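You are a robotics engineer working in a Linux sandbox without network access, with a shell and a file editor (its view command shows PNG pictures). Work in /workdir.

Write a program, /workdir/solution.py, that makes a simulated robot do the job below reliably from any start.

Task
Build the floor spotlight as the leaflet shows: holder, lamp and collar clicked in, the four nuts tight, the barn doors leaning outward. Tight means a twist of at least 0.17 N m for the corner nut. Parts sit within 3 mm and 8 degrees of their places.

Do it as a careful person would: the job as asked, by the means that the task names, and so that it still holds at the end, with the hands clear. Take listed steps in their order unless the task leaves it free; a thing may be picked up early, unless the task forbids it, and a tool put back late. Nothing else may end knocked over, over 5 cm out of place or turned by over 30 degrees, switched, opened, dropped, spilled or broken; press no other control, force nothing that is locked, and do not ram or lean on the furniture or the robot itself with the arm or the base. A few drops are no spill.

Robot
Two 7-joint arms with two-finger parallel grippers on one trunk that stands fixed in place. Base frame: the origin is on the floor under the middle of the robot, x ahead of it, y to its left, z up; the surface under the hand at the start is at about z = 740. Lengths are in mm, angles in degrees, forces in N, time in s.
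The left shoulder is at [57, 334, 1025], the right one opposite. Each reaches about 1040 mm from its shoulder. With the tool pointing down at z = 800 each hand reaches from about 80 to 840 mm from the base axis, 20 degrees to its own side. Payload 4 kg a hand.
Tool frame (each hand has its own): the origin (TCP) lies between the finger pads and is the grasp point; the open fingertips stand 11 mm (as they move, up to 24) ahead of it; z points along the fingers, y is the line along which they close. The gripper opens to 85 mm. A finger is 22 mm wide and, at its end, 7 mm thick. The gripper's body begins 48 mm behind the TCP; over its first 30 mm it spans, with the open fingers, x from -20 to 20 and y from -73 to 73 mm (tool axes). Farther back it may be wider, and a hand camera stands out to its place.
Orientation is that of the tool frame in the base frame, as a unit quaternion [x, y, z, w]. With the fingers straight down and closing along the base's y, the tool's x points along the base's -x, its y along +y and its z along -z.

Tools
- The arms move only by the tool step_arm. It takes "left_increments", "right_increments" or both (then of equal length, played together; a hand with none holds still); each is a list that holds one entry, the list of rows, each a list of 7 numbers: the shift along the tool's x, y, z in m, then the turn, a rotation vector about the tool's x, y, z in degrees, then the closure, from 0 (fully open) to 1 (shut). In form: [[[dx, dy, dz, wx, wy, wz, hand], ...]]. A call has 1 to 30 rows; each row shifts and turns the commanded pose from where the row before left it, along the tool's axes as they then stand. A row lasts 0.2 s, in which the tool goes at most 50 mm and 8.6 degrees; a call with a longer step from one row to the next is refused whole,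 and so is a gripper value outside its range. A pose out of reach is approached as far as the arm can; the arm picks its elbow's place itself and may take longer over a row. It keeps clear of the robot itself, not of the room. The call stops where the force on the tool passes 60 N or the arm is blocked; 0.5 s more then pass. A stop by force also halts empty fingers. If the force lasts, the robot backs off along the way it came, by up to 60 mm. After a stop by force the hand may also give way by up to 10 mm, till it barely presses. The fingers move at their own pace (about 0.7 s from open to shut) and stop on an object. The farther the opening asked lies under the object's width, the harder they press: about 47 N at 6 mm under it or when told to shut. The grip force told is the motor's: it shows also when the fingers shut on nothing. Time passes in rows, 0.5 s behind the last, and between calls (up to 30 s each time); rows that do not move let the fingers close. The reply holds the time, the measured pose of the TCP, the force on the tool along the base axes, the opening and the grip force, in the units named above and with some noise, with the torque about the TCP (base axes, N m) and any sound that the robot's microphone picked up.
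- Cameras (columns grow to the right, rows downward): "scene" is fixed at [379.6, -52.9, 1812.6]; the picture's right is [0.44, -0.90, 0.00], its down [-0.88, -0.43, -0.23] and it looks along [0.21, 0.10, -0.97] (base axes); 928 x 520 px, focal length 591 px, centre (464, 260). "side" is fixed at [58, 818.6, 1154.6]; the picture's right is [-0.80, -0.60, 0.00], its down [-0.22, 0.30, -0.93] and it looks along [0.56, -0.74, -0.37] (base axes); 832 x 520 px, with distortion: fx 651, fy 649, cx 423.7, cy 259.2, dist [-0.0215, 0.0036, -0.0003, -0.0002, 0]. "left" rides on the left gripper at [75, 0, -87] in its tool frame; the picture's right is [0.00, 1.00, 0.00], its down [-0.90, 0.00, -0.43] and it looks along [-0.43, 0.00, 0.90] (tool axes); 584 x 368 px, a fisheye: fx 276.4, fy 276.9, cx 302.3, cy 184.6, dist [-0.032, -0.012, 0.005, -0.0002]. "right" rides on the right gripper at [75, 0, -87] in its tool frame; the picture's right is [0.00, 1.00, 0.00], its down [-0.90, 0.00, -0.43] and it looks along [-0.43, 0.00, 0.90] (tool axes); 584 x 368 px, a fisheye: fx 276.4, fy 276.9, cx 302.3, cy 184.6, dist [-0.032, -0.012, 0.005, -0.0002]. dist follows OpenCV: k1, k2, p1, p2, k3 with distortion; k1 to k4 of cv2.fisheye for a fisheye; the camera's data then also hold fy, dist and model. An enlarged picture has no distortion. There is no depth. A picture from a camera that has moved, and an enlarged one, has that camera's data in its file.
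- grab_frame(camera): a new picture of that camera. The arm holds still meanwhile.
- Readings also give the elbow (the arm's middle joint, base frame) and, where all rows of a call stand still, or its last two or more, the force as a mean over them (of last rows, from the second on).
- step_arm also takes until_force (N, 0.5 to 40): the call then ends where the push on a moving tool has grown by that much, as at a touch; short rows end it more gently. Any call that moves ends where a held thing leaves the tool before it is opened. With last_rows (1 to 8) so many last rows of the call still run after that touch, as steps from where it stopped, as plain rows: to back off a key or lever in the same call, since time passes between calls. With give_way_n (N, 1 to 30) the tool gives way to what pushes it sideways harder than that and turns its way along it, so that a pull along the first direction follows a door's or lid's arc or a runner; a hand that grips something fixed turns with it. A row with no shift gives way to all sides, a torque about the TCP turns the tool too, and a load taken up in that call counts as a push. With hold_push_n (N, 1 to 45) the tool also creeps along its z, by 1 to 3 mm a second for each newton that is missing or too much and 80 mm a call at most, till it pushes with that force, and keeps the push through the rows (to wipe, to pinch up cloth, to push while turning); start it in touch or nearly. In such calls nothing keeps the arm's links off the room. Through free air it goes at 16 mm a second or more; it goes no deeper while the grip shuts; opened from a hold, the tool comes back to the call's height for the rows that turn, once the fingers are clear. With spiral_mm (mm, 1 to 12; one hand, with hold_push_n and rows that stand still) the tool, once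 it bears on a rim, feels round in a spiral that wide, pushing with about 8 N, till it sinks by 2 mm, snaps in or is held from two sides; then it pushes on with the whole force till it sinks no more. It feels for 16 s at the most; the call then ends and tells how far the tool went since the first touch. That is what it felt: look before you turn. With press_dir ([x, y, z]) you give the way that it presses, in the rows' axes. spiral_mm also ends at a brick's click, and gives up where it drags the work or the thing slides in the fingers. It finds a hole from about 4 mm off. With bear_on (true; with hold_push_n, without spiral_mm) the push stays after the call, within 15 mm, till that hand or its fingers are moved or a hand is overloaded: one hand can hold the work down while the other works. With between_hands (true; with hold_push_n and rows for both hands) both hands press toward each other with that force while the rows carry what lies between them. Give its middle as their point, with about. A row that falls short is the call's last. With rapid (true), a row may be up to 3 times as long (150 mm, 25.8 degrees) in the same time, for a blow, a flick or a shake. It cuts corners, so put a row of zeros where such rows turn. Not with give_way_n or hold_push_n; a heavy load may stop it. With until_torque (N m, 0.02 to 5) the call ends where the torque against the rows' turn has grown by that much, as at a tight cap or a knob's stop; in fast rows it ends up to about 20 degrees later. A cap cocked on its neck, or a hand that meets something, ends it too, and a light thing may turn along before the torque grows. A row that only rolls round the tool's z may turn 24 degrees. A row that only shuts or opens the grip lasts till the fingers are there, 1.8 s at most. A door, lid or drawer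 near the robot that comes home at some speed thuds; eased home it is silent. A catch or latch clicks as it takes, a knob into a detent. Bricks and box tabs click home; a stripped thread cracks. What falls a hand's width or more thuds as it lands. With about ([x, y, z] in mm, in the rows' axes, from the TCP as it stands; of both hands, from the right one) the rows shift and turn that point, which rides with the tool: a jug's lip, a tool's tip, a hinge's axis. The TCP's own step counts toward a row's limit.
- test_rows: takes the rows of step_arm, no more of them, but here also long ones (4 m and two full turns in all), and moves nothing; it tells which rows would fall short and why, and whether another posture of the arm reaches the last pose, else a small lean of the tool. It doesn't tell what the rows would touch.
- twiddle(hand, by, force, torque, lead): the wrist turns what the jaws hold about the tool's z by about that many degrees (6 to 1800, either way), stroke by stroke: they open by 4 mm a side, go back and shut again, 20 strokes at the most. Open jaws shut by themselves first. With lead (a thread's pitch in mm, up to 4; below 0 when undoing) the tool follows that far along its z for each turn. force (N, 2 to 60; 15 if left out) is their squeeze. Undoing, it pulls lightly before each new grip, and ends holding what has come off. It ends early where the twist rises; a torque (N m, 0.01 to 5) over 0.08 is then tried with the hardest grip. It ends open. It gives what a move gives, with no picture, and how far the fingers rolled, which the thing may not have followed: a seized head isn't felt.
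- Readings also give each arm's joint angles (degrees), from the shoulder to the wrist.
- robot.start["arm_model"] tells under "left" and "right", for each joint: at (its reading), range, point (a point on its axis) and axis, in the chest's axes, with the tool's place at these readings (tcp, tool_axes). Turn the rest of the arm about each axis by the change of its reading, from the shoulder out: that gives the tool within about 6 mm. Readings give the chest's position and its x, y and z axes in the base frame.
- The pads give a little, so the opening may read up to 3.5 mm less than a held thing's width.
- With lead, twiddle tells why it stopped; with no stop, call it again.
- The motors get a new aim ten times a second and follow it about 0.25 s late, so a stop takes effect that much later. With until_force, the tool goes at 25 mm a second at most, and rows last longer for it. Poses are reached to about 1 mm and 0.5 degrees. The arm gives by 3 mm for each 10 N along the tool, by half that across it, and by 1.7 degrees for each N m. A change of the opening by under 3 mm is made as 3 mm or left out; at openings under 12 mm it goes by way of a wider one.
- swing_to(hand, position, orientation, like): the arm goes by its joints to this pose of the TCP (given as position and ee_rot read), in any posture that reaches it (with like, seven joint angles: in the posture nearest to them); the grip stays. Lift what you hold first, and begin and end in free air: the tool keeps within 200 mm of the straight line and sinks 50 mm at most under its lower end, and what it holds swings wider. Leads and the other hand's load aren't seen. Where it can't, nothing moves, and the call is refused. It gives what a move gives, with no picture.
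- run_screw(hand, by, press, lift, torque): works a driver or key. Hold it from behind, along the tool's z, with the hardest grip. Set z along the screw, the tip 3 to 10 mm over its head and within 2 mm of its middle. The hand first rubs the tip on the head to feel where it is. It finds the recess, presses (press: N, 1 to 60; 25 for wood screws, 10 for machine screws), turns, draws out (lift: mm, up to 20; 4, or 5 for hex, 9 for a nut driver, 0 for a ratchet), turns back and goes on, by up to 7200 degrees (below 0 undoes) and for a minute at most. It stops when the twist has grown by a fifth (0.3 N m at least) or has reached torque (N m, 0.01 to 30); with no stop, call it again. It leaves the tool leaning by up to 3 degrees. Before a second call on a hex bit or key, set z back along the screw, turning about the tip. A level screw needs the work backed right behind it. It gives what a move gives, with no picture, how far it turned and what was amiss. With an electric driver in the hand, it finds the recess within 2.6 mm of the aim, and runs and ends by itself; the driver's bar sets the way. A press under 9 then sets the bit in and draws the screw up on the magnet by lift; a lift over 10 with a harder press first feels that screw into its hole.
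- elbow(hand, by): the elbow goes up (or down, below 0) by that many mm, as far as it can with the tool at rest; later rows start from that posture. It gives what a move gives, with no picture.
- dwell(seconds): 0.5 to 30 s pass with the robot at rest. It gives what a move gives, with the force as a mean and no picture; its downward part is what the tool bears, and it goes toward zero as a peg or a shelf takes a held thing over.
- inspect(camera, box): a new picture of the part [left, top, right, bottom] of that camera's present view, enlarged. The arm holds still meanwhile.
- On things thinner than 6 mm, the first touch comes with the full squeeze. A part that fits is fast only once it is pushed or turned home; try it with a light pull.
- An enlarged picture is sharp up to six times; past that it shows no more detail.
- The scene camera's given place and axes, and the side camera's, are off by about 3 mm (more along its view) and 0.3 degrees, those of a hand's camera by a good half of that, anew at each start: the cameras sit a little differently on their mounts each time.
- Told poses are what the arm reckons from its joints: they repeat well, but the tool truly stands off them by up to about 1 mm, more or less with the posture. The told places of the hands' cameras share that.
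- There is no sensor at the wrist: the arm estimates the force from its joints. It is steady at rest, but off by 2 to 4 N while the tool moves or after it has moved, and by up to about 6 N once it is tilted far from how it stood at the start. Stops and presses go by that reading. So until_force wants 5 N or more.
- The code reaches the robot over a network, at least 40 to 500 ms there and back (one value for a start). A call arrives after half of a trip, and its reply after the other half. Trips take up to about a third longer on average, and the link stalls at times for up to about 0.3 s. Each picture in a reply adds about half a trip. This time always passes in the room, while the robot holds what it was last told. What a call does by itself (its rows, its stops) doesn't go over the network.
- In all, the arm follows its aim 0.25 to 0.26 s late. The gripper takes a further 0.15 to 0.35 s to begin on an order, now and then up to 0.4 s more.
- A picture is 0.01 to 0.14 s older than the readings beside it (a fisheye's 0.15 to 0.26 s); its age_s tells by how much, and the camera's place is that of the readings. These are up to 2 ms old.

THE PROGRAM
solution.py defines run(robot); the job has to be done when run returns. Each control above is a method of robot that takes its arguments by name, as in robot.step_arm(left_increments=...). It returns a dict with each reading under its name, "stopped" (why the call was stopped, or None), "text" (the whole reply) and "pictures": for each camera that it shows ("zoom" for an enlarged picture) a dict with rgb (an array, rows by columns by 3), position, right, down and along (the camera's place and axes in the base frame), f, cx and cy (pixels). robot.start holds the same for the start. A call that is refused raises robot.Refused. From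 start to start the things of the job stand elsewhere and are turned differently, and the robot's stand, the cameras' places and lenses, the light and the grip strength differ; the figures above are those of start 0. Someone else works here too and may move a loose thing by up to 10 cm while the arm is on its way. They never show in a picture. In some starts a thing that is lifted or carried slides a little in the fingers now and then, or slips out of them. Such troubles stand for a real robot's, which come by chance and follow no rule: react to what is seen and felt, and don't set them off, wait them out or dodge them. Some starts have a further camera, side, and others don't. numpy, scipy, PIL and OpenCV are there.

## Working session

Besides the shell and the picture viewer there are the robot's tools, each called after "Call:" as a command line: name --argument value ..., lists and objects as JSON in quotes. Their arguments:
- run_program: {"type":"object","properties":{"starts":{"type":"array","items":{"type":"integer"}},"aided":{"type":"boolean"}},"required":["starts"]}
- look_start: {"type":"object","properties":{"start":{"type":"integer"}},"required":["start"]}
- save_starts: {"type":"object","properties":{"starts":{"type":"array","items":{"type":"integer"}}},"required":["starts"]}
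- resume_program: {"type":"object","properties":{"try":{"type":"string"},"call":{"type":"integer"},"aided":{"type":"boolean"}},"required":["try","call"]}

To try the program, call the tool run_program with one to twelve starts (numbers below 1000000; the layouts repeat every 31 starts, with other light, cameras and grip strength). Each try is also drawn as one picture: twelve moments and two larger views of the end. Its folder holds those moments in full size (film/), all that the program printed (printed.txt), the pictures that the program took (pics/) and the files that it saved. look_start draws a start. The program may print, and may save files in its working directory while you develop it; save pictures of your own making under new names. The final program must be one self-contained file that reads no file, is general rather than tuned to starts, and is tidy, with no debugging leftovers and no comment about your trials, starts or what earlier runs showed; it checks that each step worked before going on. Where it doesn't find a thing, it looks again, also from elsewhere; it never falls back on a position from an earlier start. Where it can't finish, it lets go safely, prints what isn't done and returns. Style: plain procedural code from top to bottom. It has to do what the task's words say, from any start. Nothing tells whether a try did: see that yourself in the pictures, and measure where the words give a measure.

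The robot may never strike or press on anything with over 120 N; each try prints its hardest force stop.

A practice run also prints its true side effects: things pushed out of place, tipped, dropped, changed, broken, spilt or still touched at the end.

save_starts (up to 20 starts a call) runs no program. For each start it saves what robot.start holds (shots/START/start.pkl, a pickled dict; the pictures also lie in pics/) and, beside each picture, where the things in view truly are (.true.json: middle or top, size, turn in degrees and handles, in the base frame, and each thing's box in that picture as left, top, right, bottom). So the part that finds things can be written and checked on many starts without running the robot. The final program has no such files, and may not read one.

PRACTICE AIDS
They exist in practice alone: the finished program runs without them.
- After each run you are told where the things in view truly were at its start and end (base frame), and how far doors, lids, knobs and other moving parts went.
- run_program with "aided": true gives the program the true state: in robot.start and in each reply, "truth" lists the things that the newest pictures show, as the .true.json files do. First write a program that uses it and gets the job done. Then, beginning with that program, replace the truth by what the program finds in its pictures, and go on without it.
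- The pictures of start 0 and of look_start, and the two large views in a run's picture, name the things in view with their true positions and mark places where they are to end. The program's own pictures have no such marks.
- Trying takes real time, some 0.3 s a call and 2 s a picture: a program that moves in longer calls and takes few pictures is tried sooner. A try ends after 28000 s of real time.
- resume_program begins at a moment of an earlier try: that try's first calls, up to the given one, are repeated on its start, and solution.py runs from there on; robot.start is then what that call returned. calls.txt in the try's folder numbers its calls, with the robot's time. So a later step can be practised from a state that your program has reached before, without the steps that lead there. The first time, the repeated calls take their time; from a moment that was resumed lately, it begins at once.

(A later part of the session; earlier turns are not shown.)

```bash
cd /workdir && cat dev/p3_parts.py dev/p4_find.py
```

```text
# ---------------------------------------------------------------- the things on the table

FLOOR, POST_TOP, STUD = 33.6, 114.0, 47.5
LEAN = 24.2


def ring_at(radius, height, sides=24):
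    """A thin band that stands for the mouth of a hole."""
    return lathe([(radius, height - 0.01), (radius, height + 0.01)], sides)


def chassis_faces():
    post = prism([(38, 38), (43, 38), (43, 43), (47.1, 43), (47.1, 38), (52, 38), (52, 52), (38, 52), (38, 47.1),
                  (43.02, 47.1), (43.02, 43.02), (38, 43.02)], FLOOR, POST_TOP)
    stud = moved(shift(STUD, STUD), lathe([(2.95, POST_TOP), (2.95, 130.5), (1.85, 132)], 12))
    yoke = box(52.1, 55.9, -13, 13, FLOOR, 66) + box(57, 60.7, -15, 15, 8, 69.7) \
        + moved(shift(z=53.6) @ turn_y(90), lathe([(14.4, 65), (14.4, 77.8)], 16))
    return box(-85, 85, -70, 70, 0, 8) + box(-52, 52, -52, 52, 30, FLOOR) + round_about(post + stud) \
        + round_about(yoke, 2) + lathe([(5.2, FLOOR), (5.2, 38.3), (3.4, 39.5)], 16)


def rack_faces(half_width, height):
    cheeks = [box(-half_width, half_width, y, y + 6, 6, height) for slot in SLOTS for y in (slot - 8.1, slot + 2.1)]
    return box(-half_width - 0.05, half_width + 0.05, -89, 89, 0, 6) + sum(cheeks, [])


def oblong(x, y0, y1, z):
    return np.array([(-x, y0, z), (x, y0, z), (x, y1, z), (-x, y1, z)], float)


def collar_faces():
    slot_floor = oblong(15.7, 32.62, 38.1, 10)
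    pocket = loft([slot_floor, oblong(18.5, 32.6, 41, 8), oblong(18.5, 32.6, 41, 24.6),
                   oblong(15.7, 32.62, 38.1, 24.6), slot_floor], ends=False)
    return lathe([(29.8, 0), (32.6, 0), (32.6, 24.6), (29.8, 24.6), (29.8, 0)], 4) + round_about(pocket)


def leaf_faces():
    """The origin lies in the bend; the tab points down and the blade leans toward +y."""
    blade = prism([(-17.6, 0), (17.6, 0), (27, 9.2), (34, 44.6), (-34, 44.6), (-27, 9.2)], -1.3, 1.3)
    tab = loft([oblong(14, -0.25, 1.85, -15.7), oblong(15, -1.25, 2.85, -14), oblong(15, -1.25, 2.85, 0.5)])
    return moved(turn_x(90 - LEAN), blade) + tab


SLOTS = (-63, -21, 21, 63)
PANEL = box(-42.3, 42.3, -1.5, 1.5, 0, 79)
FACES = {
    "leaflet": moved(turn_y(28.2), box(0, 4, -208, 208, 0, 316) + box(-0.5, 0, -190, -106, 11, 83)),
    "chassis": chassis_faces(),
    "stocked rack": rack_faces(35, 30) + sum((moved(shift(0, slot, 6), PANEL) for slot in SLOTS), []),
    "panel rack": rack_faces(35, 30),
    "leaf rack": rack_faces(25, 20.5),
    "mount": box(-56, 56, -56, 56, 0, 7.8) + box(-28.8, 28.8, -28.8, 28.8, 7.8, 13.7) + ring_at(24.1, 13.7, 32)
    + round_about(moved(shift(STUD, STUD), ring_at(3.9, 7.8, 12))),
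    "collar": collar_faces(),
    "filter": box(-28.8, 28.8, -28.8, 28.8, 0, 4) + box(-10, 10, -27.5, -23.5, 4, 24) + ring_at(22.6, 4, 32),
    "ring": lathe([(22, 0), (24, 0), (25, 1), (25, 3.8), (28, 3.8), (28, 20), (22, 20), (22, 0)]),
    "reflector": lathe([(12.7, 0), (17, 0), (28, 21.5), (28, 30), (25.4, 30), (25.4, 22.5), (12.7, 2), (12.7, 0)]),
    "lens": lathe([(22, 0), (23, 1), (23, 7), (27, 7), (27, 19), (22.4, 19), (22.4, 17)]),
    "block": box(-17, 17, -17, 17, 0, 14) + ring_at(7.4, 14, 16),
    "rest": round_about(box(26, 34, -49, 49, 0, 8), 2) + box(-26, 26, -5, 5, 0, 5),
    "holder": lathe([(5.5, 5), (5.5, 0), (12, 0), (12, 24), (7.1, 24), (7.1, 13)], 24),
    "nut": lathe([(3.2, 0), (6.5, 0), (6.5, 4), (11.2, 4), (11.2, 14), (3.2, 14), (3.2, 0)], 24),
    "lamp": lathe([(5.5, 0), (6.5, 1), (6.5, 16), (7.5, 16), (7.5, 38), (1.8, 43)], 24),
    "louvred panel": PANEL,
    "plain panel": PANEL,
    "leaf": leaf_faces(),
}

# Ranges of brightness, of red over blue and of red over green, as logarithms measured against the table.
GLARE = [((0.18, 2), (-0.1, 1), (-0.05, 0.15))]
DARK = [((-3, -0.35), (-0.15, 0.06), (-0.08, 0.06))]
WOOD = [((-1.5, 0.3), (0.3, 1.4), (0.1, 0.4))]
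BRASS = [((-1.4, 0.5), (0.25, 3), (0.0, 0.4))] + GLARE
ORANGE = [((-1.5, 0.4), (0.5, 4), (0.38, 1.2))]
YELLOW = [((-0.5, 0.6), (0.25, 2), (-0.05, 0.14))]
TEAL = [((-2.5, 0.3), (-2, -0.25), (-2, -0.2))]
GLASS = [((-0.1, 0.6), (-0.2, -0.06), (-0.1, 0))] + GLARE
CREAM = [((-0.3, 0.6), (0.1, 0.35), (0, 0.1))] + GLARE
STEEL = [((-0.8, -0.25), (-0.1, 0.02), (-0.05, 0.03))] + GLARE
BARE = [((-0.15, 0.15), (-0.04, 0.04), (-0.04, 0.04))]


def kind_of(colour, fold, count=1, lies=(np.eye(4),), yaws=None, lift=0.0, least=0.4, loose=True):
    """fold: how many like sides the thing has about its z, 0 for a round thing; lies: how it is apt to lie."""
    return {"colour": colour, "fold": fold or 1, "round": not fold, "count": count, "lies": lies, "lift": lift,
            "yaws": yaws or (360 / fold if fold else 0), "least": least, "loose": loose}


KINDS = {
    "leaflet": kind_of(ORANGE, 1, lies=(turn_z(-75),), yaws=150, least=0.2, loose=False),
    "chassis": kind_of(DARK, 2, least=0.27),
    "leaf rack": kind_of(WOOD, 2, least=0.2, loose=False),
    "stocked rack": kind_of(WOOD, 2, least=0.2, loose=False),
    "panel rack": kind_of(WOOD, 2, least=0.2, loose=False),
    "collar": kind_of(DARK, 4, least=0.5),
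    "mount": kind_of(DARK, 4, lift=6),
    "filter": kind_of(ORANGE, 1),
    "lens": kind_of(GLASS, 0),
    "ring": kind_of(DARK, 0, least=0.58),
    "reflector": kind_of(STEEL, 0),
    "leaf": kind_of(DARK, 1, 4, (turn_x(90 + LEAN), turn_x(-73)), least=0.7),
    "block": kind_of(WOOD, 4, least=0.5, loose=False),
    "rest": kind_of(WOOD, 2, loose=False),
    "lamp": kind_of(YELLOW, 0, lies=(turn_x(90),), yaws=360, least=0.38),
    "holder": kind_of(CREAM, 0),
    "nut": kind_of(BRASS, 0, 4),
    "louvred panel": kind_of(DARK, 2, 2, (turn_x(90),), 180, least=0.6),
    "plain panel": kind_of(TEAL, 2, 2, (turn_x(90),), 180),
}


def painted(kind, shape):
    """Adds the points that bear the thing's telling colour, and the one among them by which it is sought."""
    x, y, z = shape["skin"].T
    paint = shape["skin"][{"chassis": z < 8.1, "lamp": z > 18, "stocked rack": (z < 30) & (np.abs(x) < 36),
                           "filter": np.hypot(x, y) > 24}.get(kind, z < np.inf)][:110]
    if kind == "leaflet":
        paint = carry(turn_y(28.2), [(-1, side + 8 * np.cos(angle), 46 + 8 * np.sin(angle)) for side in (-148, 158) for angle in range(9)])
    bare = paint if kind in ("leaf", "lamp") else paint[~hidden(Z * 2000, paint, shape)]
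    return {**shape, "paint": paint, "anchor": bare[norm(bare - ((78, 62, 8) if kind == "chassis" else bare.mean(0))).argmin()]}


SHAPES = {kind: painted(kind, shape_of(faces)) for kind, faces in FACES.items()}

# The steps of the leaflet: each part with its place on the chassis.
STEPS = [("holder", [shift(z=FLOOR)]), ("reflector", [shift(z=FLOOR)]), ("lamp", [shift(z=FLOOR + 13)]), ("ring", [shift(z=FLOOR + 26.2)]),
         ("louvred panel", [turn_z(yaw) @ shift(0, 45.05, FLOOR) for yaw in (0, 180)]),
         ("plain panel", [turn_z(yaw) @ shift(0, 45.05, FLOOR) for yaw in (90, 270)]),
         ("mount", [shift(z=POST_TOP)]), ("nut", [turn_z(yaw) @ shift(STUD, STUD, POST_TOP + 7.8) for yaw in (0, 90, 180, 270)]),
         ("lens", [shift(z=POST_TOP + 6.7)]), ("collar", [shift(z=POST_TOP + 7.8)]), ("filter", [shift(z=POST_TOP + 25.7)]),
         ("leaf", [turn_z(yaw) @ shift(0, 34.55, POST_TOP + 33.5) for yaw in (0, 90, 180, 270)])]


# ---------------------------------------------------------------- searching a picture for a shape

def plan_view(pictures, low, high, grain):
    """The pictures of one camera, laid together as if it looked straight down on that part of the table."""
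    eye, (width, height) = pictures[0]["pose"][:3, 3], (np.subtract(high, low) / grain).astype(int)
    image = np.zeros((height, width, 3), np.float32)
    onto_table = np.array([[grain, 0, low[0]], [0, -grain, high[1]], [0, 0, TABLE], [0, 0, 1]])
    for picture in pictures:
        lens = np.array([[picture["f"], 0, picture["centre"][0]], [0, picture["f"], picture["centre"][1]], [0, 0, 1]])
        blurred = cv2.GaussianBlur(picture["image"], (0, 0), 0.3 * grain * picture["f"] / (eye[2] - TABLE))
        cv2.warpPerspective(blurred, lens @ inv(picture["pose"])[:3] @ onto_table, (width, height), image,
                            cv2.WARP_INVERSE_MAP | cv2.INTER_LINEAR, cv2.BORDER_TRANSPARENT)
    return {"image": image, "pose": shift(*eye) @ turn_x(180), "f": (eye[2] - TABLE) / grain, "grain": grain,
            "centre": np.array([eye[0] - low[0], high[1] - eye[1]]) / grain}


def at_height(view, pixel, height):
    ray = view["pose"][:3, :3] @ np.append((pixel - view["centre"]) / view["f"], 1)
    return view["pose"][:3, 3] + ray * (height - view["pose"][2, 3]) / ray[2]


def tints_of(view):
    """Brightness, red over blue and red over green, as logarithms and measured against the table around."""
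    image, stride = view["image"] + 4, int(15 / view["grain"])
    small = image[stride // 2::stride, stride // 2::stride].copy()
    small = small[tuple(ndimage.distance_transform_edt(small.max(2) < 5, return_distances=False, return_indices=True))]
    table = cv2.blur(ndimage.percentile_filter(small, 75, size=(23, 23, 1)), (5, 5))
    red, green, blue = np.moveaxis(np.log(image / cv2.resize(table, image.shape[1::-1])), 2, 0)
    return (red + green + blue) / 3, red - blue, red - green


def likeness(tints, colour):
    return np.max([np.prod([np.clip(1 - np.maximum(low - tint, tint - high) / soft, 0, 1)
                            for tint, (low, high), soft in zip(tints, ranges, (0.15, 0.06, 0.05))], 0) for ranges in colour], 0)


def edge_layers(image):
    """How much of an edge there is at each pixel, for each of eight directions."""
    logs = np.log(image + 25)
    dx, dy = cv2.Sobel(logs, -1, 1, 0, scale=1 / 8), cv2.Sobel(logs, -1, 0, 1, scale=1 / 8)
    doubled = np.dstack([(dx * dx - dy * dy).sum(2), 2 * (dx * dy).sum(2)])
    power = norm(doubled)
    return [np.clip(doubled @ np.float32((np.cos(angle), np.sin(angle))) / (power + 1e-9), 0, 1) ** 2 * power / (power + 0.05 ** 2)
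            for angle in np.arange(8) * np.pi / 4]


def stacked(layers, paint, spread):
    layers = np.array([cv2.blur(cv2.dilate(layer, np.ones((spread, spread))), (3, 3)) for layer in layers])
    return np.vstack([*(layers - 0.6 * layers.mean(0)) * 1.2, paint])


def visible_paint(shape, pose, view):
    return shape["paint"][~hidden(carry(inv(pose), view["pose"][:3, 3]), shape["paint"], shape)]


def scores_at(shape, pose, view, stack, offsets, aspects):
    """How well the view shows the shape at the pose, shifted across the view by each of the offsets (pixels).
    aspects remembers which points show from which side."""
    seen = inv(view["pose"]) @ pose
    side = tuple(np.round(unit(seen[:3, 3] @ seen[:3, :3]) * 7))
    if side not in aspects:
        chosen, paint = visible_edges(shape, pose, view, most=130), visible_paint(shape, pose, view)
        edges = shape["points"][chosen]
        aspects[side] = len(edges), np.vstack([edges + shape["tangents"][chosen], edges, paint, shape["anchor"]])
    count, points = aspects[side]
    if count < 8 or len(points) < 2 * count + 2:
        return np.zeros(len(offsets))
    local = np.float32(carry(seen, points))
    pixels = local[:, :2] / local[:, 2:] * np.float32(view["f"]) + np.float32(view["centre"])
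    along, pixels, scale = pixels[:count] - pixels[count:2 * count], pixels[count:], local[-1, 2] / local[count:, 2]
    size = cv2.contourArea(cv2.convexHull(pixels)) ** 0.25
    pixels[:count, 1] += np.round(np.arctan2(along[:, 0], -along[:, 1]) * 8 / np.pi) % 8 * len(view["image"])
    pixels[count:, 1] += 8 * len(view["image"])
    columns, rows = (offsets[:, (axis, 2)] @ np.array([scale, pixels[:, axis]]) for axis in (0, 1))
    weights = np.float32(np.repeat((0.65 / count, 0.35 / (len(pixels) - count)), (count, len(pixels) - count)))
    return (cv2.remap(stack, columns, rows, cv2.INTER_NEAREST) @ weights - 0.3) * size


def slack_of(kind):
    return float(np.clip(radius_of(SHAPES[kind]) / 16, 1.5, 5))


def search(kind, lies, view, layers, paint, region):
    """Poses, the likeliest first, at which the view may show the thing with its anchor in the region."""
    shape, stride = SHAPES[kind], round(slack_of(kind) / view["grain"])
    stack, found = stacked(layers, paint, stride | 1), []
    count, labels = cv2.connectedComponents(np.uint8(region[::stride, ::stride]))
    for label in range(1, count):
        spots = np.argwhere(labels == label)[:, ::-1] * stride
        cells = (spots - spots.min(0)) // min(250 / view["grain"], 170 * stride) @ (1, 100)
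        for cell in np.unique(cells):
            here, aspects = spots[cells == cell], {}
            middle = here.mean(0)
            offsets = np.float32(np.c_[here - middle, np.ones(len(here))])
            for lie in lies:
                anchor = carry(lie, shape["anchor"])
                scores = scores_at(shape, shift(*at_height(view, middle, anchor[2]) - anchor) @ lie, view, stack, offsets, aspects)
                found += [(scores[index], here[index], anchor, lie) for index in np.argsort(-scores)[:1 + 150 // len(lies)]]
    return [shift(*at_height(view, best, anchor[2]) - anchor) @ lie
            for score, best, anchor, lie in sorted(found, key=lambda item: -item[0])[:600] if score > 0]


def resting(kind, frame, lift=0.0):
    return shift(z=TABLE + lift - carry(frame, SHAPES[kind]["points"])[:, 2].min()) @ frame


def usual_lies(kind):
    step = np.degrees(1.6 * slack_of(kind) / radius_of(SHAPES[kind]))
    return [resting(kind, turn_z(yaw) @ lie, KINDS[kind]["lift"])
            for lie in KINDS[kind]["lies"] for yaw in np.arange(0, KINDS[kind]["yaws"] + 1e-3, step)]


def any_lies(kind):
    index = np.arange(9 if KINDS[kind]["round"] else 100) + 0.5
    slopes = np.degrees(np.arccos(1 - 2 * index / len(index)))
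    return [resting(kind, turn_z(yaw) @ turn_x(slope) @ turn_z(137.5 * spin), 3)
            for spin, slope in zip(index, slopes) for yaw in range(0, 360, 12)]


def apart(kind, first, second):
    """The farthest that a point of the thing lies from where any of its like would lie at the other pose."""
    points = SHAPES[kind]["points"][::7] * ((0, 0, 1) if KINDS[kind]["round"] else 1)
    return min(norm(carry(first @ same, points) - carry(second, points)).max() for same in symmetries(kind))


def symmetries(kind):
    return [turn_z(360 * index / KINDS[kind]["fold"]) for index in range(KINDS[kind]["fold"])]


def silhouette(shape, pose, view):
    mask = np.zeros(view["image"].shape[:2], np.uint8)
    for triangle in project(view, carry(pose, shape["triangles"])):
        cv2.fillConvexPoly(mask, np.int32(triangle.round()), 1)
    return cv2.dilate(mask, np.ones((3, 3))) > 0


def showing(pictures, kind, pose):
    points = carry(pose, SHAPES[kind]["points"][::9])
    return [picture for picture in pictures
            if (np.abs(project(picture, points) / picture["image"].shape[1::-1] - 0.5) < 0.5).all(1).any()]


def solids(near, reach, without=()):
    """Shape and pose of the known things about a point."""
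    return [(SHAPES[thing["kind"]], thing["pose"]) for thing in state["things"]
            if not any(thing is other for other in without)
            and norm(centre_of(thing) - near) < reach + radius_of(SHAPES[thing["kind"]])]


def centre_of(thing):
    return carry(thing["pose"], middle_of(SHAPES[thing["kind"]]))


def rating(kind, pose, score, view, paint):
    spots = project(view, carry(pose, visible_paint(SHAPES[kind], pose, view)))
    if len(spots) < 3:
        return 0.0
    narrow = min(cv2.minAreaRect(np.float32(spots))[1]) * view["grain"]
    return score * np.sqrt(sample(paint, spots[None]).mean() * (min(1, narrow / 16) if kind == "leaf" else 1))


def distinct(kind, poses, most):
    kept = []
    for pose in poses:
        if len(kept) < most and all(apart(kind, pose, other) > min(5 * slack_of(kind), 12) for other in kept):
            kept.append(pose)
    return kept


def blobs(paint, slack, most):
    """The thickest patches of a colour, somewhat widened."""
    count, labels = cv2.connectedComponents(cv2.dilate(np.uint8(cv2.blur(paint, (3, 3)) > 0.5), np.ones((int(2 * slack) | 1,) * 2)))
    weights = np.bincount(labels.ravel(), cv2.distanceTransform(np.uint8(paint > 0.5), cv2.DIST_L2, 3).ravel() ** 2)[1:]
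    return np.isin(labels, np.argsort(-weights)[:most] + 1)


def table_of(view, tints):
    """The outline of the bare, bright surface that lies before the robot."""
    (left, top), (right, bottom) = project(view, [(450, 500, TABLE), (850, -200, TABLE)]).astype(int)
    green = view["image"][..., 1]
    bare = (likeness(tints, BARE) > 0.5) & (green > 0.6 * np.percentile(green[top:bottom, left:right], 70))
    labels = cv2.connectedComponents(cv2.erode(np.uint8(bare), np.ones((3, 3))))[1]
    table = labels == np.bincount(labels[top:bottom, left:right].ravel(), minlength=2)[1:].argmax() + 1
    return cv2.convexHull(cv2.findNonZero(np.uint8(table)))[:, 0]


def covered(thing, view, tints):
    """The pixels that a known thing accounts for. Parts may lie on the bare wooden things."""
    mask = silhouette(SHAPES[thing["kind"]], thing["pose"], view)
    return mask & (likeness(tints, WOOD) > 0.3) if KINDS[thing["kind"]]["colour"] is WOOD else mask


def of_kind(kind):
    return [thing for thing in state["things"] if thing["kind"] == kind]


def stocked_rack(pose, view, tints):
    """The rack and the panels in its slots; the two bluest are the plain ones."""
    poses = [pose @ shift(0, slot, 6) for slot in SLOTS]
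    top = [(x, y, z) for x in range(-30, 31, 5) for y in (-1, 0, 1) for z in (70, 78)]
    order = np.argsort([sample(tints[2], project(view, carry(panel, top))[None]).mean() for panel in poses])
    return [{"kind": "panel rack", "pose": pose}] + [
        {"kind": "plain panel" if rank < 2 else "louvred panel", "pose": poses[index]} for rank, index in enumerate(order)]


def find_missing(pictures, view, tints, free, usual, least=None):
    """Adds what the free part of the view shows of the things not known: as they are apt to lie, or lying any way."""
    layers = edge_layers(view["image"])
    for thing in state["things"]:
        free = free & ~covered(thing, view, tints)
    for kind, facts in KINDS.items():
        wanted = facts["count"] - len(of_kind("panel rack" if kind == "stocked rack" else kind))
        if not wanted or least and not facts["loose"] or kind == "chassis" and not usual:
            continue
        shape, slack, paint = SHAPES[kind], slack_of(kind), likeness(tints, facts["colour"]) * free
        region = blobs(paint, slack, 4 * wanted + 6 if usual else wanted + 1)
        poses = search(kind, usual_lies(kind) if usual else any_lies(kind), view, layers, paint, region)
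        play = (5, 5, 5 if facts["lift"] else 0.5, 0.5, 0.5, 5) if usual else (5, 5, 2, 8, 8, 8)
        fitted = [fit(shape, pose, showing(pictures, kind, pose), play, solids(pose[:3, 3], radius_of(shape)), (slack, slack / 2, 0.5))
                  for pose in distinct(kind, poses, (6 + 5 * wanted) * (1 if usual else 3))]
        fitted = [item for item in fitted if all(kind != other or norm(item[0][:3, 3] - place) > 25 for other, place in state["refuted"])]
        for _ in range(wanted if fitted else 0):
            ratings = [rating(kind, pose, score, view, paint) for pose, score in fitted]
            state["log"].append((kind, usual, max(ratings)))
            if max(ratings) < (least or facts["least"]):
                break
            pose = fitted[np.argmax(ratings)][0]
            new = stocked_rack(pose, view, tints) if kind == "stocked rack" else [{"kind": kind, "pose": pose, "unsure": bool(least)}]
            state["things"] += new
            for thing in new:
                free = free & ~covered(thing, view, tints)
            paint = paint * free


def within(outline, view, margin=0):
    """The pixels that show the inside of an outline on the table, widened by the margin, but not the leaflet's shadow."""
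    pixels = np.int32(project(view, np.c_[outline, np.full(len(outline), TABLE)]))
    mask = cv2.fillConvexPoly(np.zeros(view["image"].shape[:2], np.uint8), pixels, 1)
    mask = cv2.dilate(mask, np.ones((int(2 * margin / view["grain"]) | 1,) * 2)) * (view["image"].max(2) > 0)
    for leaflet in of_kind("leaflet"):
        shadow = np.int32(project(view, carry(leaflet["pose"], [(-8, -220, 0), (-8, 220, 0), (900, 320, 0), (900, -320, 0)])))
        cv2.fillConvexPoly(mask, shadow, 0)
    return mask > 0


def missing():
    return [kind for kind, facts in KINDS.items() if facts["loose"] and len(of_kind(kind)) < facts["count"]]


def read_table(pictures, view):
    """Seeks what is missing in ever less usual places and poses."""
    tints = tints_of(view)
    if "table" not in state:
        state["table"] = np.float32([at_height(view, pixel, TABLE)[:2] for pixel in table_of(view, tints)])
    for margin, usual, least in ((0, True, None), (0, False, 0.5), (50, True, 0.45)):
        if missing() or not least:
            find_missing(pictures, view, tints, within(state["table"], view, margin), usual, least)
```

```bash
cd /workdir && cat dev/p5_plan.py; echo ------; cat tmp/g1.py; echo -----; cat tmp/g2.py; echo ----; cat tmp/f3.py tmp/sv.py tmp/tr.py dev/dbg.py
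```

```text
# ---------------------------------------------------------------- the hand and the room it needs

def tip_of(width):
    """How far the fingertips stand ahead of the TCP."""
    return float(np.interp(width, (0, 12, 25, 40, 60, 85), (24.1, 24.4, 24.1, 22.8, 19.3, 11.3)))


def opening_for(width):
    return float(np.clip(width + 8, 13, 85))


def hand_boxes(narrow, wide):
    """Low and high corners of boxes that hold the +y half of the hand at any opening from narrow to wide."""
    tip, near, far = tip_of(narrow), narrow / 2, wide / 2
    return np.float32([((-11, near, tip - 37.5), (11, far + 7.5, tip)),
                       ((-8, near + 3, tip - 40), (8, far + 13.5, tip - 7)),
                       ((-15, near - 4, tip - 58), (15, far + 32, tip - 35)),
                       ((-22, -20, -105), (22, max(65, far + 33), tip - 49)),
                       ((-42, -20, -150), (42, 42, -76)),
                       ((30, -20, -120), (106, 20, -74)),
                       ((-61, -20, -110), (-37, 24, -64)),
                       ((-55, -20, -360), (55, 55, -128)),
                       ((0, -20, -205), (92, 42, -128))])


def hand_points(boxes, counts):
    """A lattice of points in each box of both halves of the hand."""
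    points = np.vstack([np.stack(np.meshgrid(*np.linspace(low, high, counts).T), -1).reshape(-1, 3) for low, high in boxes])
    return np.vstack([points, points * (1, -1, 1)])


def room(pose, boxes, points):
    """The gap (mm, 25 at most) between the points and the hand at the pose, or on its way there along its z."""
    local = (points - np.float32(pose[:3, 3])) @ np.float32(pose[:3, :3])
    x, y, z = local[(local[:, 2] < 50) & (local[:, 2] > -380) & (np.abs(local[:, 1]) < 100)].T
    low, high, y = boxes[:, 0, :, None], boxes[:, 1, :, None], np.abs(y)
    outside = np.maximum(np.maximum(low[:, 0] - x, x - high[:, 0]), np.maximum(low[:, 1] - y, y - high[:, 1]))
    return float(np.maximum(outside, z - high[:, 2]).min(initial=25))


def surface(kind):
    return np.vstack([SHAPES[kind]["points"], SHAPES[kind]["skin"]])


def obstacles(near, without=()):
    """Points on the known things: all of those near the point, and a share of those farther off."""
    points = np.vstack([carry(thing["pose"], surface(thing["kind"])) for thing in state["things"]
                        if thing["kind"] != "held" and not any(thing is other for other in without)])
    distance, share = norm(points - near), np.arange(len(points))
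    return np.float32(points[(distance < 60) | (distance < 130) & (share % 3 == 0) | (points[:, 2] > TABLE + 35) & (share % 9 == 0)])


def arm_room(hand, pose, points):
    """The gap between the points and the forearm."""
    swing, lift = np.radians(joints_for(hand, pose)[:2])
    elbow = state["shoulder"][hand] + UPPER_ARM * links("ZY", swing, lift)[:, 2]
    forearm = pose[:3, 3] - WRIST_TO_TCP * pose[:3, 2] - elbow
    part = np.clip((points - elbow) @ forearm / (forearm @ forearm), 0, 1)
    return norm(points - elbow - part[:, None] * forearm).min() - 65


# ---------------------------------------------------------------- ways to grip each part

def both_ends(low, high, dips):
    return [((0, 0, high), Y, -Z, dips), ((0, 0, low), Y, Z, dips)]


BLADE, BLADE_NORMAL = turn_x(-LEAN)[:3, 2], turn_x(-LEAN)[:3, 1]
CHORD = unit(BLADE * 44.6 + Z * 15.7)
PANEL_PINCHES = [((x, 0, 79), Y, -Z, (12, 18)) for x in (-24, 0, 24)] \
    + [((side * 42.3, 0, 45), Y, -side * X, (18,)) for side in (-1, 1)] + [((0, 0, 39.5), Z, Y, (0.9,))]

# A pinch: a point, the line along which the fingers close, the way in, and how far past the point the pads may dip.
PINCHES = {
    "chassis": [((45, side * 45, 60), Y, -X, (8,)) for side in (-1, 1)] + [((side * 45, 45, 60), X, -Y, (8,)) for side in (-1, 1)],
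    "holder": both_ends(0, 24, (9, 14, 20)) + [((0, 0, 12), Y, X, (6, 11))],
    "reflector": both_ends(21.5, 30, (8, 12, 17)) + [((0, 0, 26), Y, X, (10,))],
    "ring": both_ends(3.8, 20, (9, 13, 18)) + [((0, 0, 12), Y, X, (10,))],
    "lens": both_ends(7, 19, (7, 10.5, 16)) + [((0, 0, 13), Y, X, (10,))],
    "nut": both_ends(4, 14, (7.4, 10, 13)) + [((0, 0, 9), Y, X, (6, 10))],
    "lamp": both_ends(0, 38, (12, 17)) + [((0, 0, z), Y, X, (3.5, 5.8)) for z in (-1, 30)],
    "louvred panel": PANEL_PINCHES,
    "plain panel": PANEL_PINCHES,
    "mount": [((0, 0, 13.7), Y, -Z, (5.1,))],
    "collar": both_ends(8, 24.6, (9, 15)) + [((side * 36, 0, 24.6), Y, -Z, (10,)) for side in (-1, 1)] + [((0, 0, 14), Y, X, (10,))],
    "filter": [((0, -25.5, 24), across, -Z, (10, 15)) for across in (X, Y)]
    + [((0, 4, 2), X, way * Z, (1.3, 5)) for way in (-1, 1)],
    "leaf": [((0, 0.8, -11), X, way * BLADE_NORMAL, (1.8, 2.8, 4.2, 5.6, 9)) for way in (-1, 1)]
    + [((0, 0.8, -15.7), across, Z, (12,)) for across in (X, Y)]
    + [(BLADE * 44.6 + X * x, BLADE_NORMAL, -BLADE, (14, 22)) for x in (-20, 0, 20)]
    + [(BLADE * 29 + X * side * 31, BLADE_NORMAL, -side * X, (14, 22)) for side in (-1, 1)]
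    + [(BLADE * 20 - Z * 8, CHORD, way * np.cross(X, CHORD), (1.5, 3, 6)) for way in (-1, 1)],
}


def grip_at(kind, tip):
    """The grip that results with the middle of the fingertips at that frame of the part, or None."""
    points = carry(inv(tip), surface(kind))
    inside = np.minimum(11 - np.abs(points[:, 0]), np.minimum(-points[:, 2], points[:, 2] + 37.5))
    between_pads = (inside > 0) & (np.abs(points[:, 1]) < (12 if kind == "chassis" else 60))
    if not between_pads.any():
        return None
    low, high = points[between_pads, 1].min(), points[between_pads, 1].max()
    centres, spreads = [], []
    for face in (low, high):
        weights = np.clip(inside / 2.5, 0, 1) * (np.abs(points[:, 1] - face) < 0.45) + 1e-9
        centres.append(np.average(points, 0, weights))
        spreads.append(np.sqrt(weights @ norm(points - centres[-1]) ** 2 / weights.sum()) * np.sqrt(weights.max()))
    width, spread = high - low, min(spreads)
    frame = tip @ shift(0, (low + high) / 2, -tip_of(width))
    if not 2 < width < 82.5 or spread < 0.9 or norm((centres[0] - centres[1])[::2]) > 3 + 0.15 * width \
            or room(frame, hand_boxes(width + 1.2, opening_for(width)), surface(kind)) < 0.4:
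        return None
    lever = norm(carry(tip, np.mean(centres, 0)) - SHAPES[kind]["skin"].mean(0))
    return {"frame": frame, "width": width, "cost": (2 + lever / 10) / spread + (0.4 if width > 78 else 0)}


def grips_of(kind):
    """All the grips on a part: the tool's frame in the part's frame, the width, and a cost for a weak hold."""
    if kind not in state["grips"]:
        grips = []
        for point, across, inward, dips in PINCHES[kind]:
            pinch = shift(*point)
            pinch[:3, :3] = np.c_[np.cross(across, inward), across, inward]
            for lean in (0, 8, -8, 17, -17, 30, -30, 45, -45, 60, -60):
                for dip in dips:
                    tips = [pinch @ shift(aside, 0, dip - 11 * abs(np.sin(np.radians(lean)))) @ turn_y(lean) for aside in (0, 3, -3, 6, -6)]
                    found = [grip for grip in (grip_at(kind, tip) for tip in tips) if grip]
                    if found:
                        best = min(found, key=lambda grip: round(grip["cost"], 1))
                        grips += [best, {**best, "frame": best["frame"] @ turn_z(180)}]
        state["grips"][kind] = grips
    return state["grips"][kind]


def likes(kind):
    """The turns that leave a part looking the same."""
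    return [turn_z(yaw) for yaw in range(0, 360, 15)] if KINDS[kind]["round"] else symmetries(kind)


def ways_to_hold(kind, poses, grips, without, rise, lean=65, hands=HANDS):
    """For each hand and grip that can hold the part at one of the poses and lift it by rise, the best way, cheapest first."""
    poses, ways = np.array(poses), []
    points = obstacles(carry(poses[0], middle_of(SHAPES[kind])), without)
    tall = points[points[:, 2] > TABLE + 60]
    for index, grip in enumerate(grips):
        boxes, tools = hand_boxes(grip["width"], opening_for(grip["width"])), poses @ grip["frame"]
        leans = np.degrees(np.arccos(np.clip(-tools[:, 2, 2], -1, 1)))
        fits = (leans <= lean) & ((hand_points(boxes, 2) @ tools[:, 2, :3].T + tools[:, 2, 3]).min(0) > TABLE + 0.45)
        gaps = {}
        for hand in hands if fits.any() else ():
            costs = np.where(fits, (leans / 50) ** 2, np.inf) + np.max([strain(hand, tools), strain(hand, tools @ shift(z=-30)), strain(hand, shift(z=rise) @ tools)], 0)
            best = {"cost": np.inf}
            for at in np.argsort(costs):
                if costs[at] >= best["cost"] - 0.2:
                    break
                if at not in gaps:
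                    gaps[at] = room(tools[at], boxes, points)
                    gaps[at] = min(gaps[at], room(shift(z=18) @ tools[at], boxes, points)) if gaps[at] > 0.8 and leans[at] > 3 else gaps[at]
                if gaps[at] > 0.8 and costs[at] + 3 / gaps[at] < best["cost"] and arm_room(hand, tools[at], tall) > 0:
                    best = {"cost": costs[at] + 3 / gaps[at], "hand": hand, "grip": grip, "index": index, "pose": poses[at], "gap": gaps[at]}
            ways += [best] if best["cost"] < np.inf else []
    return sorted(ways, key=lambda way: way["cost"] + way["grip"]["cost"])


# ---------------------------------------------------------------- getting a part from one grip into another

def other_than(hand):
    return HANDS[hand == "left"]


def hands_apart(first, second):
    """The gap between two hands with these grips on one part."""
    boxes = [hand_boxes(grip["width"], opening_for(grip["width"])) for grip in (first, second)]
    points = np.float32(np.vstack([hand_points(boxes[0][:3], 5), hand_points(boxes[0][3:], 4)]))
    relative = inv(first["frame"]) @ second["frame"]
    return min(room(relative, boxes[1][:2], points), room(relative, boxes[1][2:], points) - 8)


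MEETING_TURNS = np.array([placed(turn(vector), (0, 0, 0)) for vector in Rotation.random(1500, 1).as_rotvec(degrees=True)])


def meeting(kind, giver, given, taken):
    """The cost and the pose of a part in the air at which both hands can have it in their grips."""
    taker, best = other_than(giver), (np.inf, None)
    for spot in state["meeting spots"]:
        poses = shift(*spot) @ MEETING_TURNS @ shift(*-middle_of(SHAPES[kind]))
        tools = {giver: poses @ given["frame"], taker: poses @ taken["frame"]}
        costs = sum(np.maximum(strain(hand, tools[hand]), strain(hand, tools[hand] @ shift(z=-80)))
                    + np.where(tools[hand][:, 2, 2] < 0.1, 0.5 * (1 + SIDE[hand] * tools[hand][:, 1, 2]), np.inf) for hand in HANDS)
        costs[tools["right"][:, 1, 2] - tools["left"][:, 1, 2] < 0.8] = np.inf
        points = obstacles(spot)
        for at in np.argsort(costs)[:6]:
            if costs[at] < best[0] and all(room(tools[hand][at] @ shift(z=z), hand_boxes(0, 85), points) > 20 for hand in HANDS for z in (0, -80)):
                best = costs[at], poses[at]
    return best


def varied(ways, most):
    """The cheapest ways that differ from each other."""
    kept = []
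    for way in ways:
        if len(kept) < most and all(way["hand"] != other["hand"] or rows_between(way["grip"]["frame"], other["grip"]["frame"], 4) > 2.4 for other in kept):
            kept.append(way)
    return kept


def handover(kind, firsts, seconds):
    """The cheapest passing of a part from one of the first ways to hold it to one of the second."""
    pairs = [(first["cost"] + first["grip"]["cost"] + second["cost"] + second["grip"]["cost"], first, second, like)
             for first in firsts for second in seconds if first["hand"] != second["hand"] for like in likes(kind)[::2 if KINDS[kind]["round"] else 1]]
    best, tries = {"cost": np.inf}, 0
    for cost, first, second, like in sorted(pairs, key=lambda pair: pair[0]):
        taken = {**second["grip"], "frame": like @ second["grip"]["frame"]}
        if cost + 1 >= best["cost"] or tries > 60:
            break
        if angle_between(first["grip"]["frame"][:3, 2], taken["frame"][:3, 2]) > 55 and (gap := hands_apart(first["grip"], taken)) > 3:
            tries += 1
            strained, pose = meeting(kind, first["hand"], first["grip"], taken)
            if cost + strained + 6 / gap < best["cost"]:
                best = {"cost": cost + strained + 6 / gap, "first": first, "taken": taken, "meeting": pose}
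    return best


def free_spots(kind, without):
    """Places on the table with room for the part and a hand, the roomiest first."""
    points = np.vstack([carry(thing["pose"], surface(thing["kind"])[::12]) for thing in state["things"]
                        if not any(thing is other for other in without)])[:, :2]
    spots = [(x, y) for x in range(300, 800, 20) for y in range(-400, 700, 20)]
    spaces = [min(norm(points - spot).min(), cv2.pointPolygonTest(state["table"], spot, True)) - radius_of(SHAPES[kind]) for spot in spots]
    return [(spot, space) for spot, space in sorted(zip(spots, spaces), key=lambda item: -item[1]) if space > 12]


def relay(thing, firsts, seconds):
    """The cheapest way to set the part down where one of the second ways to hold it can take it up again."""
    kind, options, best = thing["kind"], [], {"cost": np.inf}
    lies = np.array([resting(kind, turn_z(yaw) @ lie) for lie in KINDS[kind]["lies"] for yaw in range(0, 360, 15)])
    spots = free_spots(kind, [thing])
    if not spots or "panel" in kind:
        return best
    poses = np.array([shift(*spot) @ lies for spot, _ in spots])
    crowding = np.array([15 / min(space, 70) for _, space in spots])[:, None]
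    after = np.min([strain(way["hand"], shift(z=40) @ poses @ way["grip"]["frame"]) + way["cost"] + way["grip"]["cost"] for way in seconds[:4]], 0)
    after = after.min(1, keepdims=True) if KINDS[kind]["round"] else after
    for first in firsts[:6]:
        costs = strain(first["hand"], shift(z=40) @ poses @ first["grip"]["frame"]) + after + crowding
        options += [(costs[at].min() + first["cost"] + first["grip"]["cost"], first, poses[at][costs[at] < costs[at].min() + 0.7])
                    for at in np.argsort(costs.min(1))[:12] if costs[at].min() < np.inf]
    for cost, first, places in sorted(options, key=lambda option: option[0]):
        if cost >= best["cost"]:
            break
        for way in ways_to_hold(kind, places, [first["grip"]], [thing], 40, hands=[first["hand"]]):
            again = ways_to_hold(kind, [way["pose"] @ like for like in likes(kind)], [second["grip"] for second in seconds[:4]],
                                 [thing], 40, hands={second["hand"] for second in seconds[:4]})
            if again and cost + 3 / way["gap"] + 3 / again[0]["gap"] < best["cost"]:
                best = {"cost": cost + 3 / way["gap"] + 3 / again[0]["gap"], "first": first, "down": way}
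    return best


def route(thing, firsts, lasts):
    """How to get the part from one of the first ways to hold it into one of the last: straight, by way of the table,
    or from hand to hand."""
    kind, ends = thing["kind"], {(way["hand"], way["index"]): way for way in lasts}
    routes = [{"cost": way["cost"] + way["grip"]["cost"] + ends[key]["cost"], "first": way, "last": ends[key]}
              for way in firsts if (key := (way["hand"], way["index"])) in ends] + [{"cost": np.inf}]
    firsts, lasts = varied(firsts, 24), varied(lasts, 24)
    for extra, planner in ((3, lambda: relay(thing, firsts, lasts)), (5, lambda: handover(kind, firsts, lasts)),
                           (9, lambda: handover(kind, firsts, go_betweens(kind, lasts)))):
        if firsts and lasts and min(option["cost"] for option in routes) > extra + 2.5:
            option = planner()
            routes.append({**option, "cost": option["cost"] + extra})
    return min(routes, key=lambda option: option["cost"])


def go_betweens(kind, lasts):
    """Ways to hold the part from which the other hand can take it in one of the last ways."""
    ways = [{"hand": hand, "grip": grip, "cost": 0} for grip in sorted(grips_of(kind), key=lambda grip: grip["cost"])
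            for hand in {other_than(way["hand"]) for way in lasts}]
    onward = [(way, handover(kind, [way], lasts[:6])["cost"]) for way in varied(ways, 60)]
    return [{**way, "cost": cost - way["grip"]["cost"]} for way, cost in onward if cost < np.inf]
------
for f in ('p1_arm','p2_mesh','p3_parts','p4_find','p5_plan','dbg'): exec(open(f'/workdir/dev/{f}.py').read())
import sys
state['grips']={}; state['shoulder']={h:np.array([60,330*SIDE[h],1024.8]) for h in HANDS}
def setup(i):
    _,state['things'],_,state['table']=pickle.load(open(f'/workdir/tmp/s{i}.pkl','rb'))
    state['meeting spots']=[np.array([x,y,960.]) for x in (430,520) for y in (-80,80)]
def desc(r):
    if r['cost']==np.inf: return 'NONE'
    f=r['first']; t=angle_between((f['pose']@f['grip']['frame'])[:3,2],-Z)
    return '%s%s%.0f/w%.0f/g%.0f/c%.0f'%(f['hand'][0],'D' if 'last' in r else 'R' if 'down' in r else 'H' if r['cost']<14 else 'HH',t,f['grip']['width'],f['gap'],r['cost'])
if __name__=='__main__':
  t0=time.time()
  for k in PINCHES: grips_of(k)
  print({k:len(v) for k,v in state['grips'].items()},time.time()-t0)
  for i in map(int,sys.argv[1:]):
    setup(i); ch=of_kind('chassis')[0]; out=[]; t0=time.time()
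    for kind,seats in STEPS:
        for seat in seats:
            c=[t for t in of_kind(kind) if not t.get('home')]
            if not c: continue
            t=c[0]; S=ch['pose']@seat
            lasts=ways_to_hold(kind,[S@l for l in likes(kind)],grips_of(kind),[t],max(25,TABLE+145-S[2,3]),1 if kind=='nut' else 65)
            firsts=ways_to_hold(kind,[t['pose']@l for l in likes(kind)],grips_of(kind),[t],40)
            r=route(t,firsts,lasts)
            out.append(kind[:4]+':'+(desc(r) if lasts and firsts else 'NOSEAT' if firsts else 'NOPICK'))
            t['pose']=S; t['home']=True
    print(i,[int(norm((ch['pose'][:3,3]-state['shoulder'][h])[:2])) for h in HANDS],' '.join(out),int(time.time()-t0),flush=True)
-----
src=open('/workdir/tmp/g1.py').read(); exec(src[:src.rindex("if __name__")])
for i in map(int,sys.argv[1:]):
    setup(i); ch=of_kind('chassis')[0]
    for kind,seats in STEPS:
        for seat in seats:
            c=[t for t in of_kind(kind) if not t.get('home')]
            if not c: continue
            t=c[0]; S=ch['pose']@seat
            if kind in('lamp','leaf'):
                P=[t['pose']@l for l in likes(kind)]
                firsts=ways_to_hold(kind,P,grips_of(kind),[t],40)
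                lasts=ways_to_hold(kind,[S@l for l in likes(kind)],grips_of(kind),[t],max(25,TABLE+145-S[2,3]))
                if not firsts or route(t,firsts,lasts)['cost']==np.inf:
                    alone=ways_to_hold(kind,P,grips_of(kind),[x for x in state['things'] if x['kind']!='leaflet'],40)
                    d=centre_of(t)-state['shoulder']['left']
                    print(i,kind,'dist %d'%norm(d[:2]),'tilt %d'%angle_between(t['pose'][:3,2],Z),'x-vs-radial %d'%angle_between(t['pose'][:3,0 if kind=='leaf' else 2]*(1,1,0),d*(1,1,0)),'low %.1f'%(carry(t['pose'],surface(kind))[:,2].min()-740),'firsts',len(firsts),{int(w['grip']['width']) for w in firsts},'alone',len(alone),{int(w['grip']['width']) for w in alone},'lasts',len(lasts),{w['hand'] for w in lasts})
            t['pose']=S; t['home']=True
----
src=open('/workdir/tmp/f1.py').read(); exec(src[:src.index("def table_of")]); exec(src[src.index("def draw"):src.index("if __name__")])
NAMES={'spotlight chassis':'chassis','reflector':'reflector','spill ring':'ring','lens mount':'mount','stepped lens':'lens','amber filter':'filter','barn door leaf':'leaf','lamp holder':'holder','lamp capsule':'lamp','plain panel':'plain panel','louvred panel':'louvred panel'}
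if __name__=='__main__':
  for i in map(int,sys.argv[1:]):
    s,t,_,tr=survey_data(i); pics=[as_picture(load(f)) for f in t]; state['things']=[]; state['log']=[]; t0=time.time()
    view=plan_view(pics,(-50,-750),(1100,1150),1.5); state['refuted']=[]; state.pop('table',0); read_table(pics,view)
    cv2.imwrite(f'/workdir/tmp/s{i}.png',draw(view,1.3)); pickle.dump((state['log'],state['things'],time.time()-t0,state['table']),open(f'/workdir/tmp/s{i}.pkl','wb'))
import glob,json,cv2,pickle,numpy as np
def rundir(i): return glob.glob(f'/workdir/runs/01[012]_start{i}')[0]
def load(f):
    d=json.load(open(f[:-4]+'.json')); d['rgb']=cv2.imread(f)[...,::-1].copy(); return d
def survey_data(i):
    r=rundir(i); fs=sorted(glob.glob(r+'/pics/*.png')); k=max(j for j,f in enumerate(fs) if f.endswith('_scene.png'))
    return fs[k],fs[k+1:k+10],fs[k+10:],pickle.load(open(r+'/truth.pkl','rb'))
import json,glob,pickle,numpy as np
def truth(i):
    d={}
    for f in glob.glob(f'/workdir/shots/{i}/pics/*.true.json'):
        for t in json.load(open(f))['things']:
            d[(t['name'],tuple(t['centre']))]=t
    return list(d.values())
def start(i): return pickle.load(open(f'/workdir/shots/{i}/start.pkl','rb'))
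import pickle, time, os
np.set_printoptions(precision=2,suppress=True,linewidth=220)
def boot(robot):
    state.update(robot=robot, readings=dict(robot.start))
    state['shoulder']={h:np.array(robot.start['chest position'])+(60,330*SIDE[h],0) for h in HANDS}
    state['aim']={h:tool(h) for h in HANDS}
    state['closure']={h:float(np.clip(1-reading(h,'grip_width')/85,0,1)) for h in HANDS}
def err(h,T):
    t=tool(h); return np.r_[t[:3,3]-T[:3,3],turn_vector(t@inv(T))]
```

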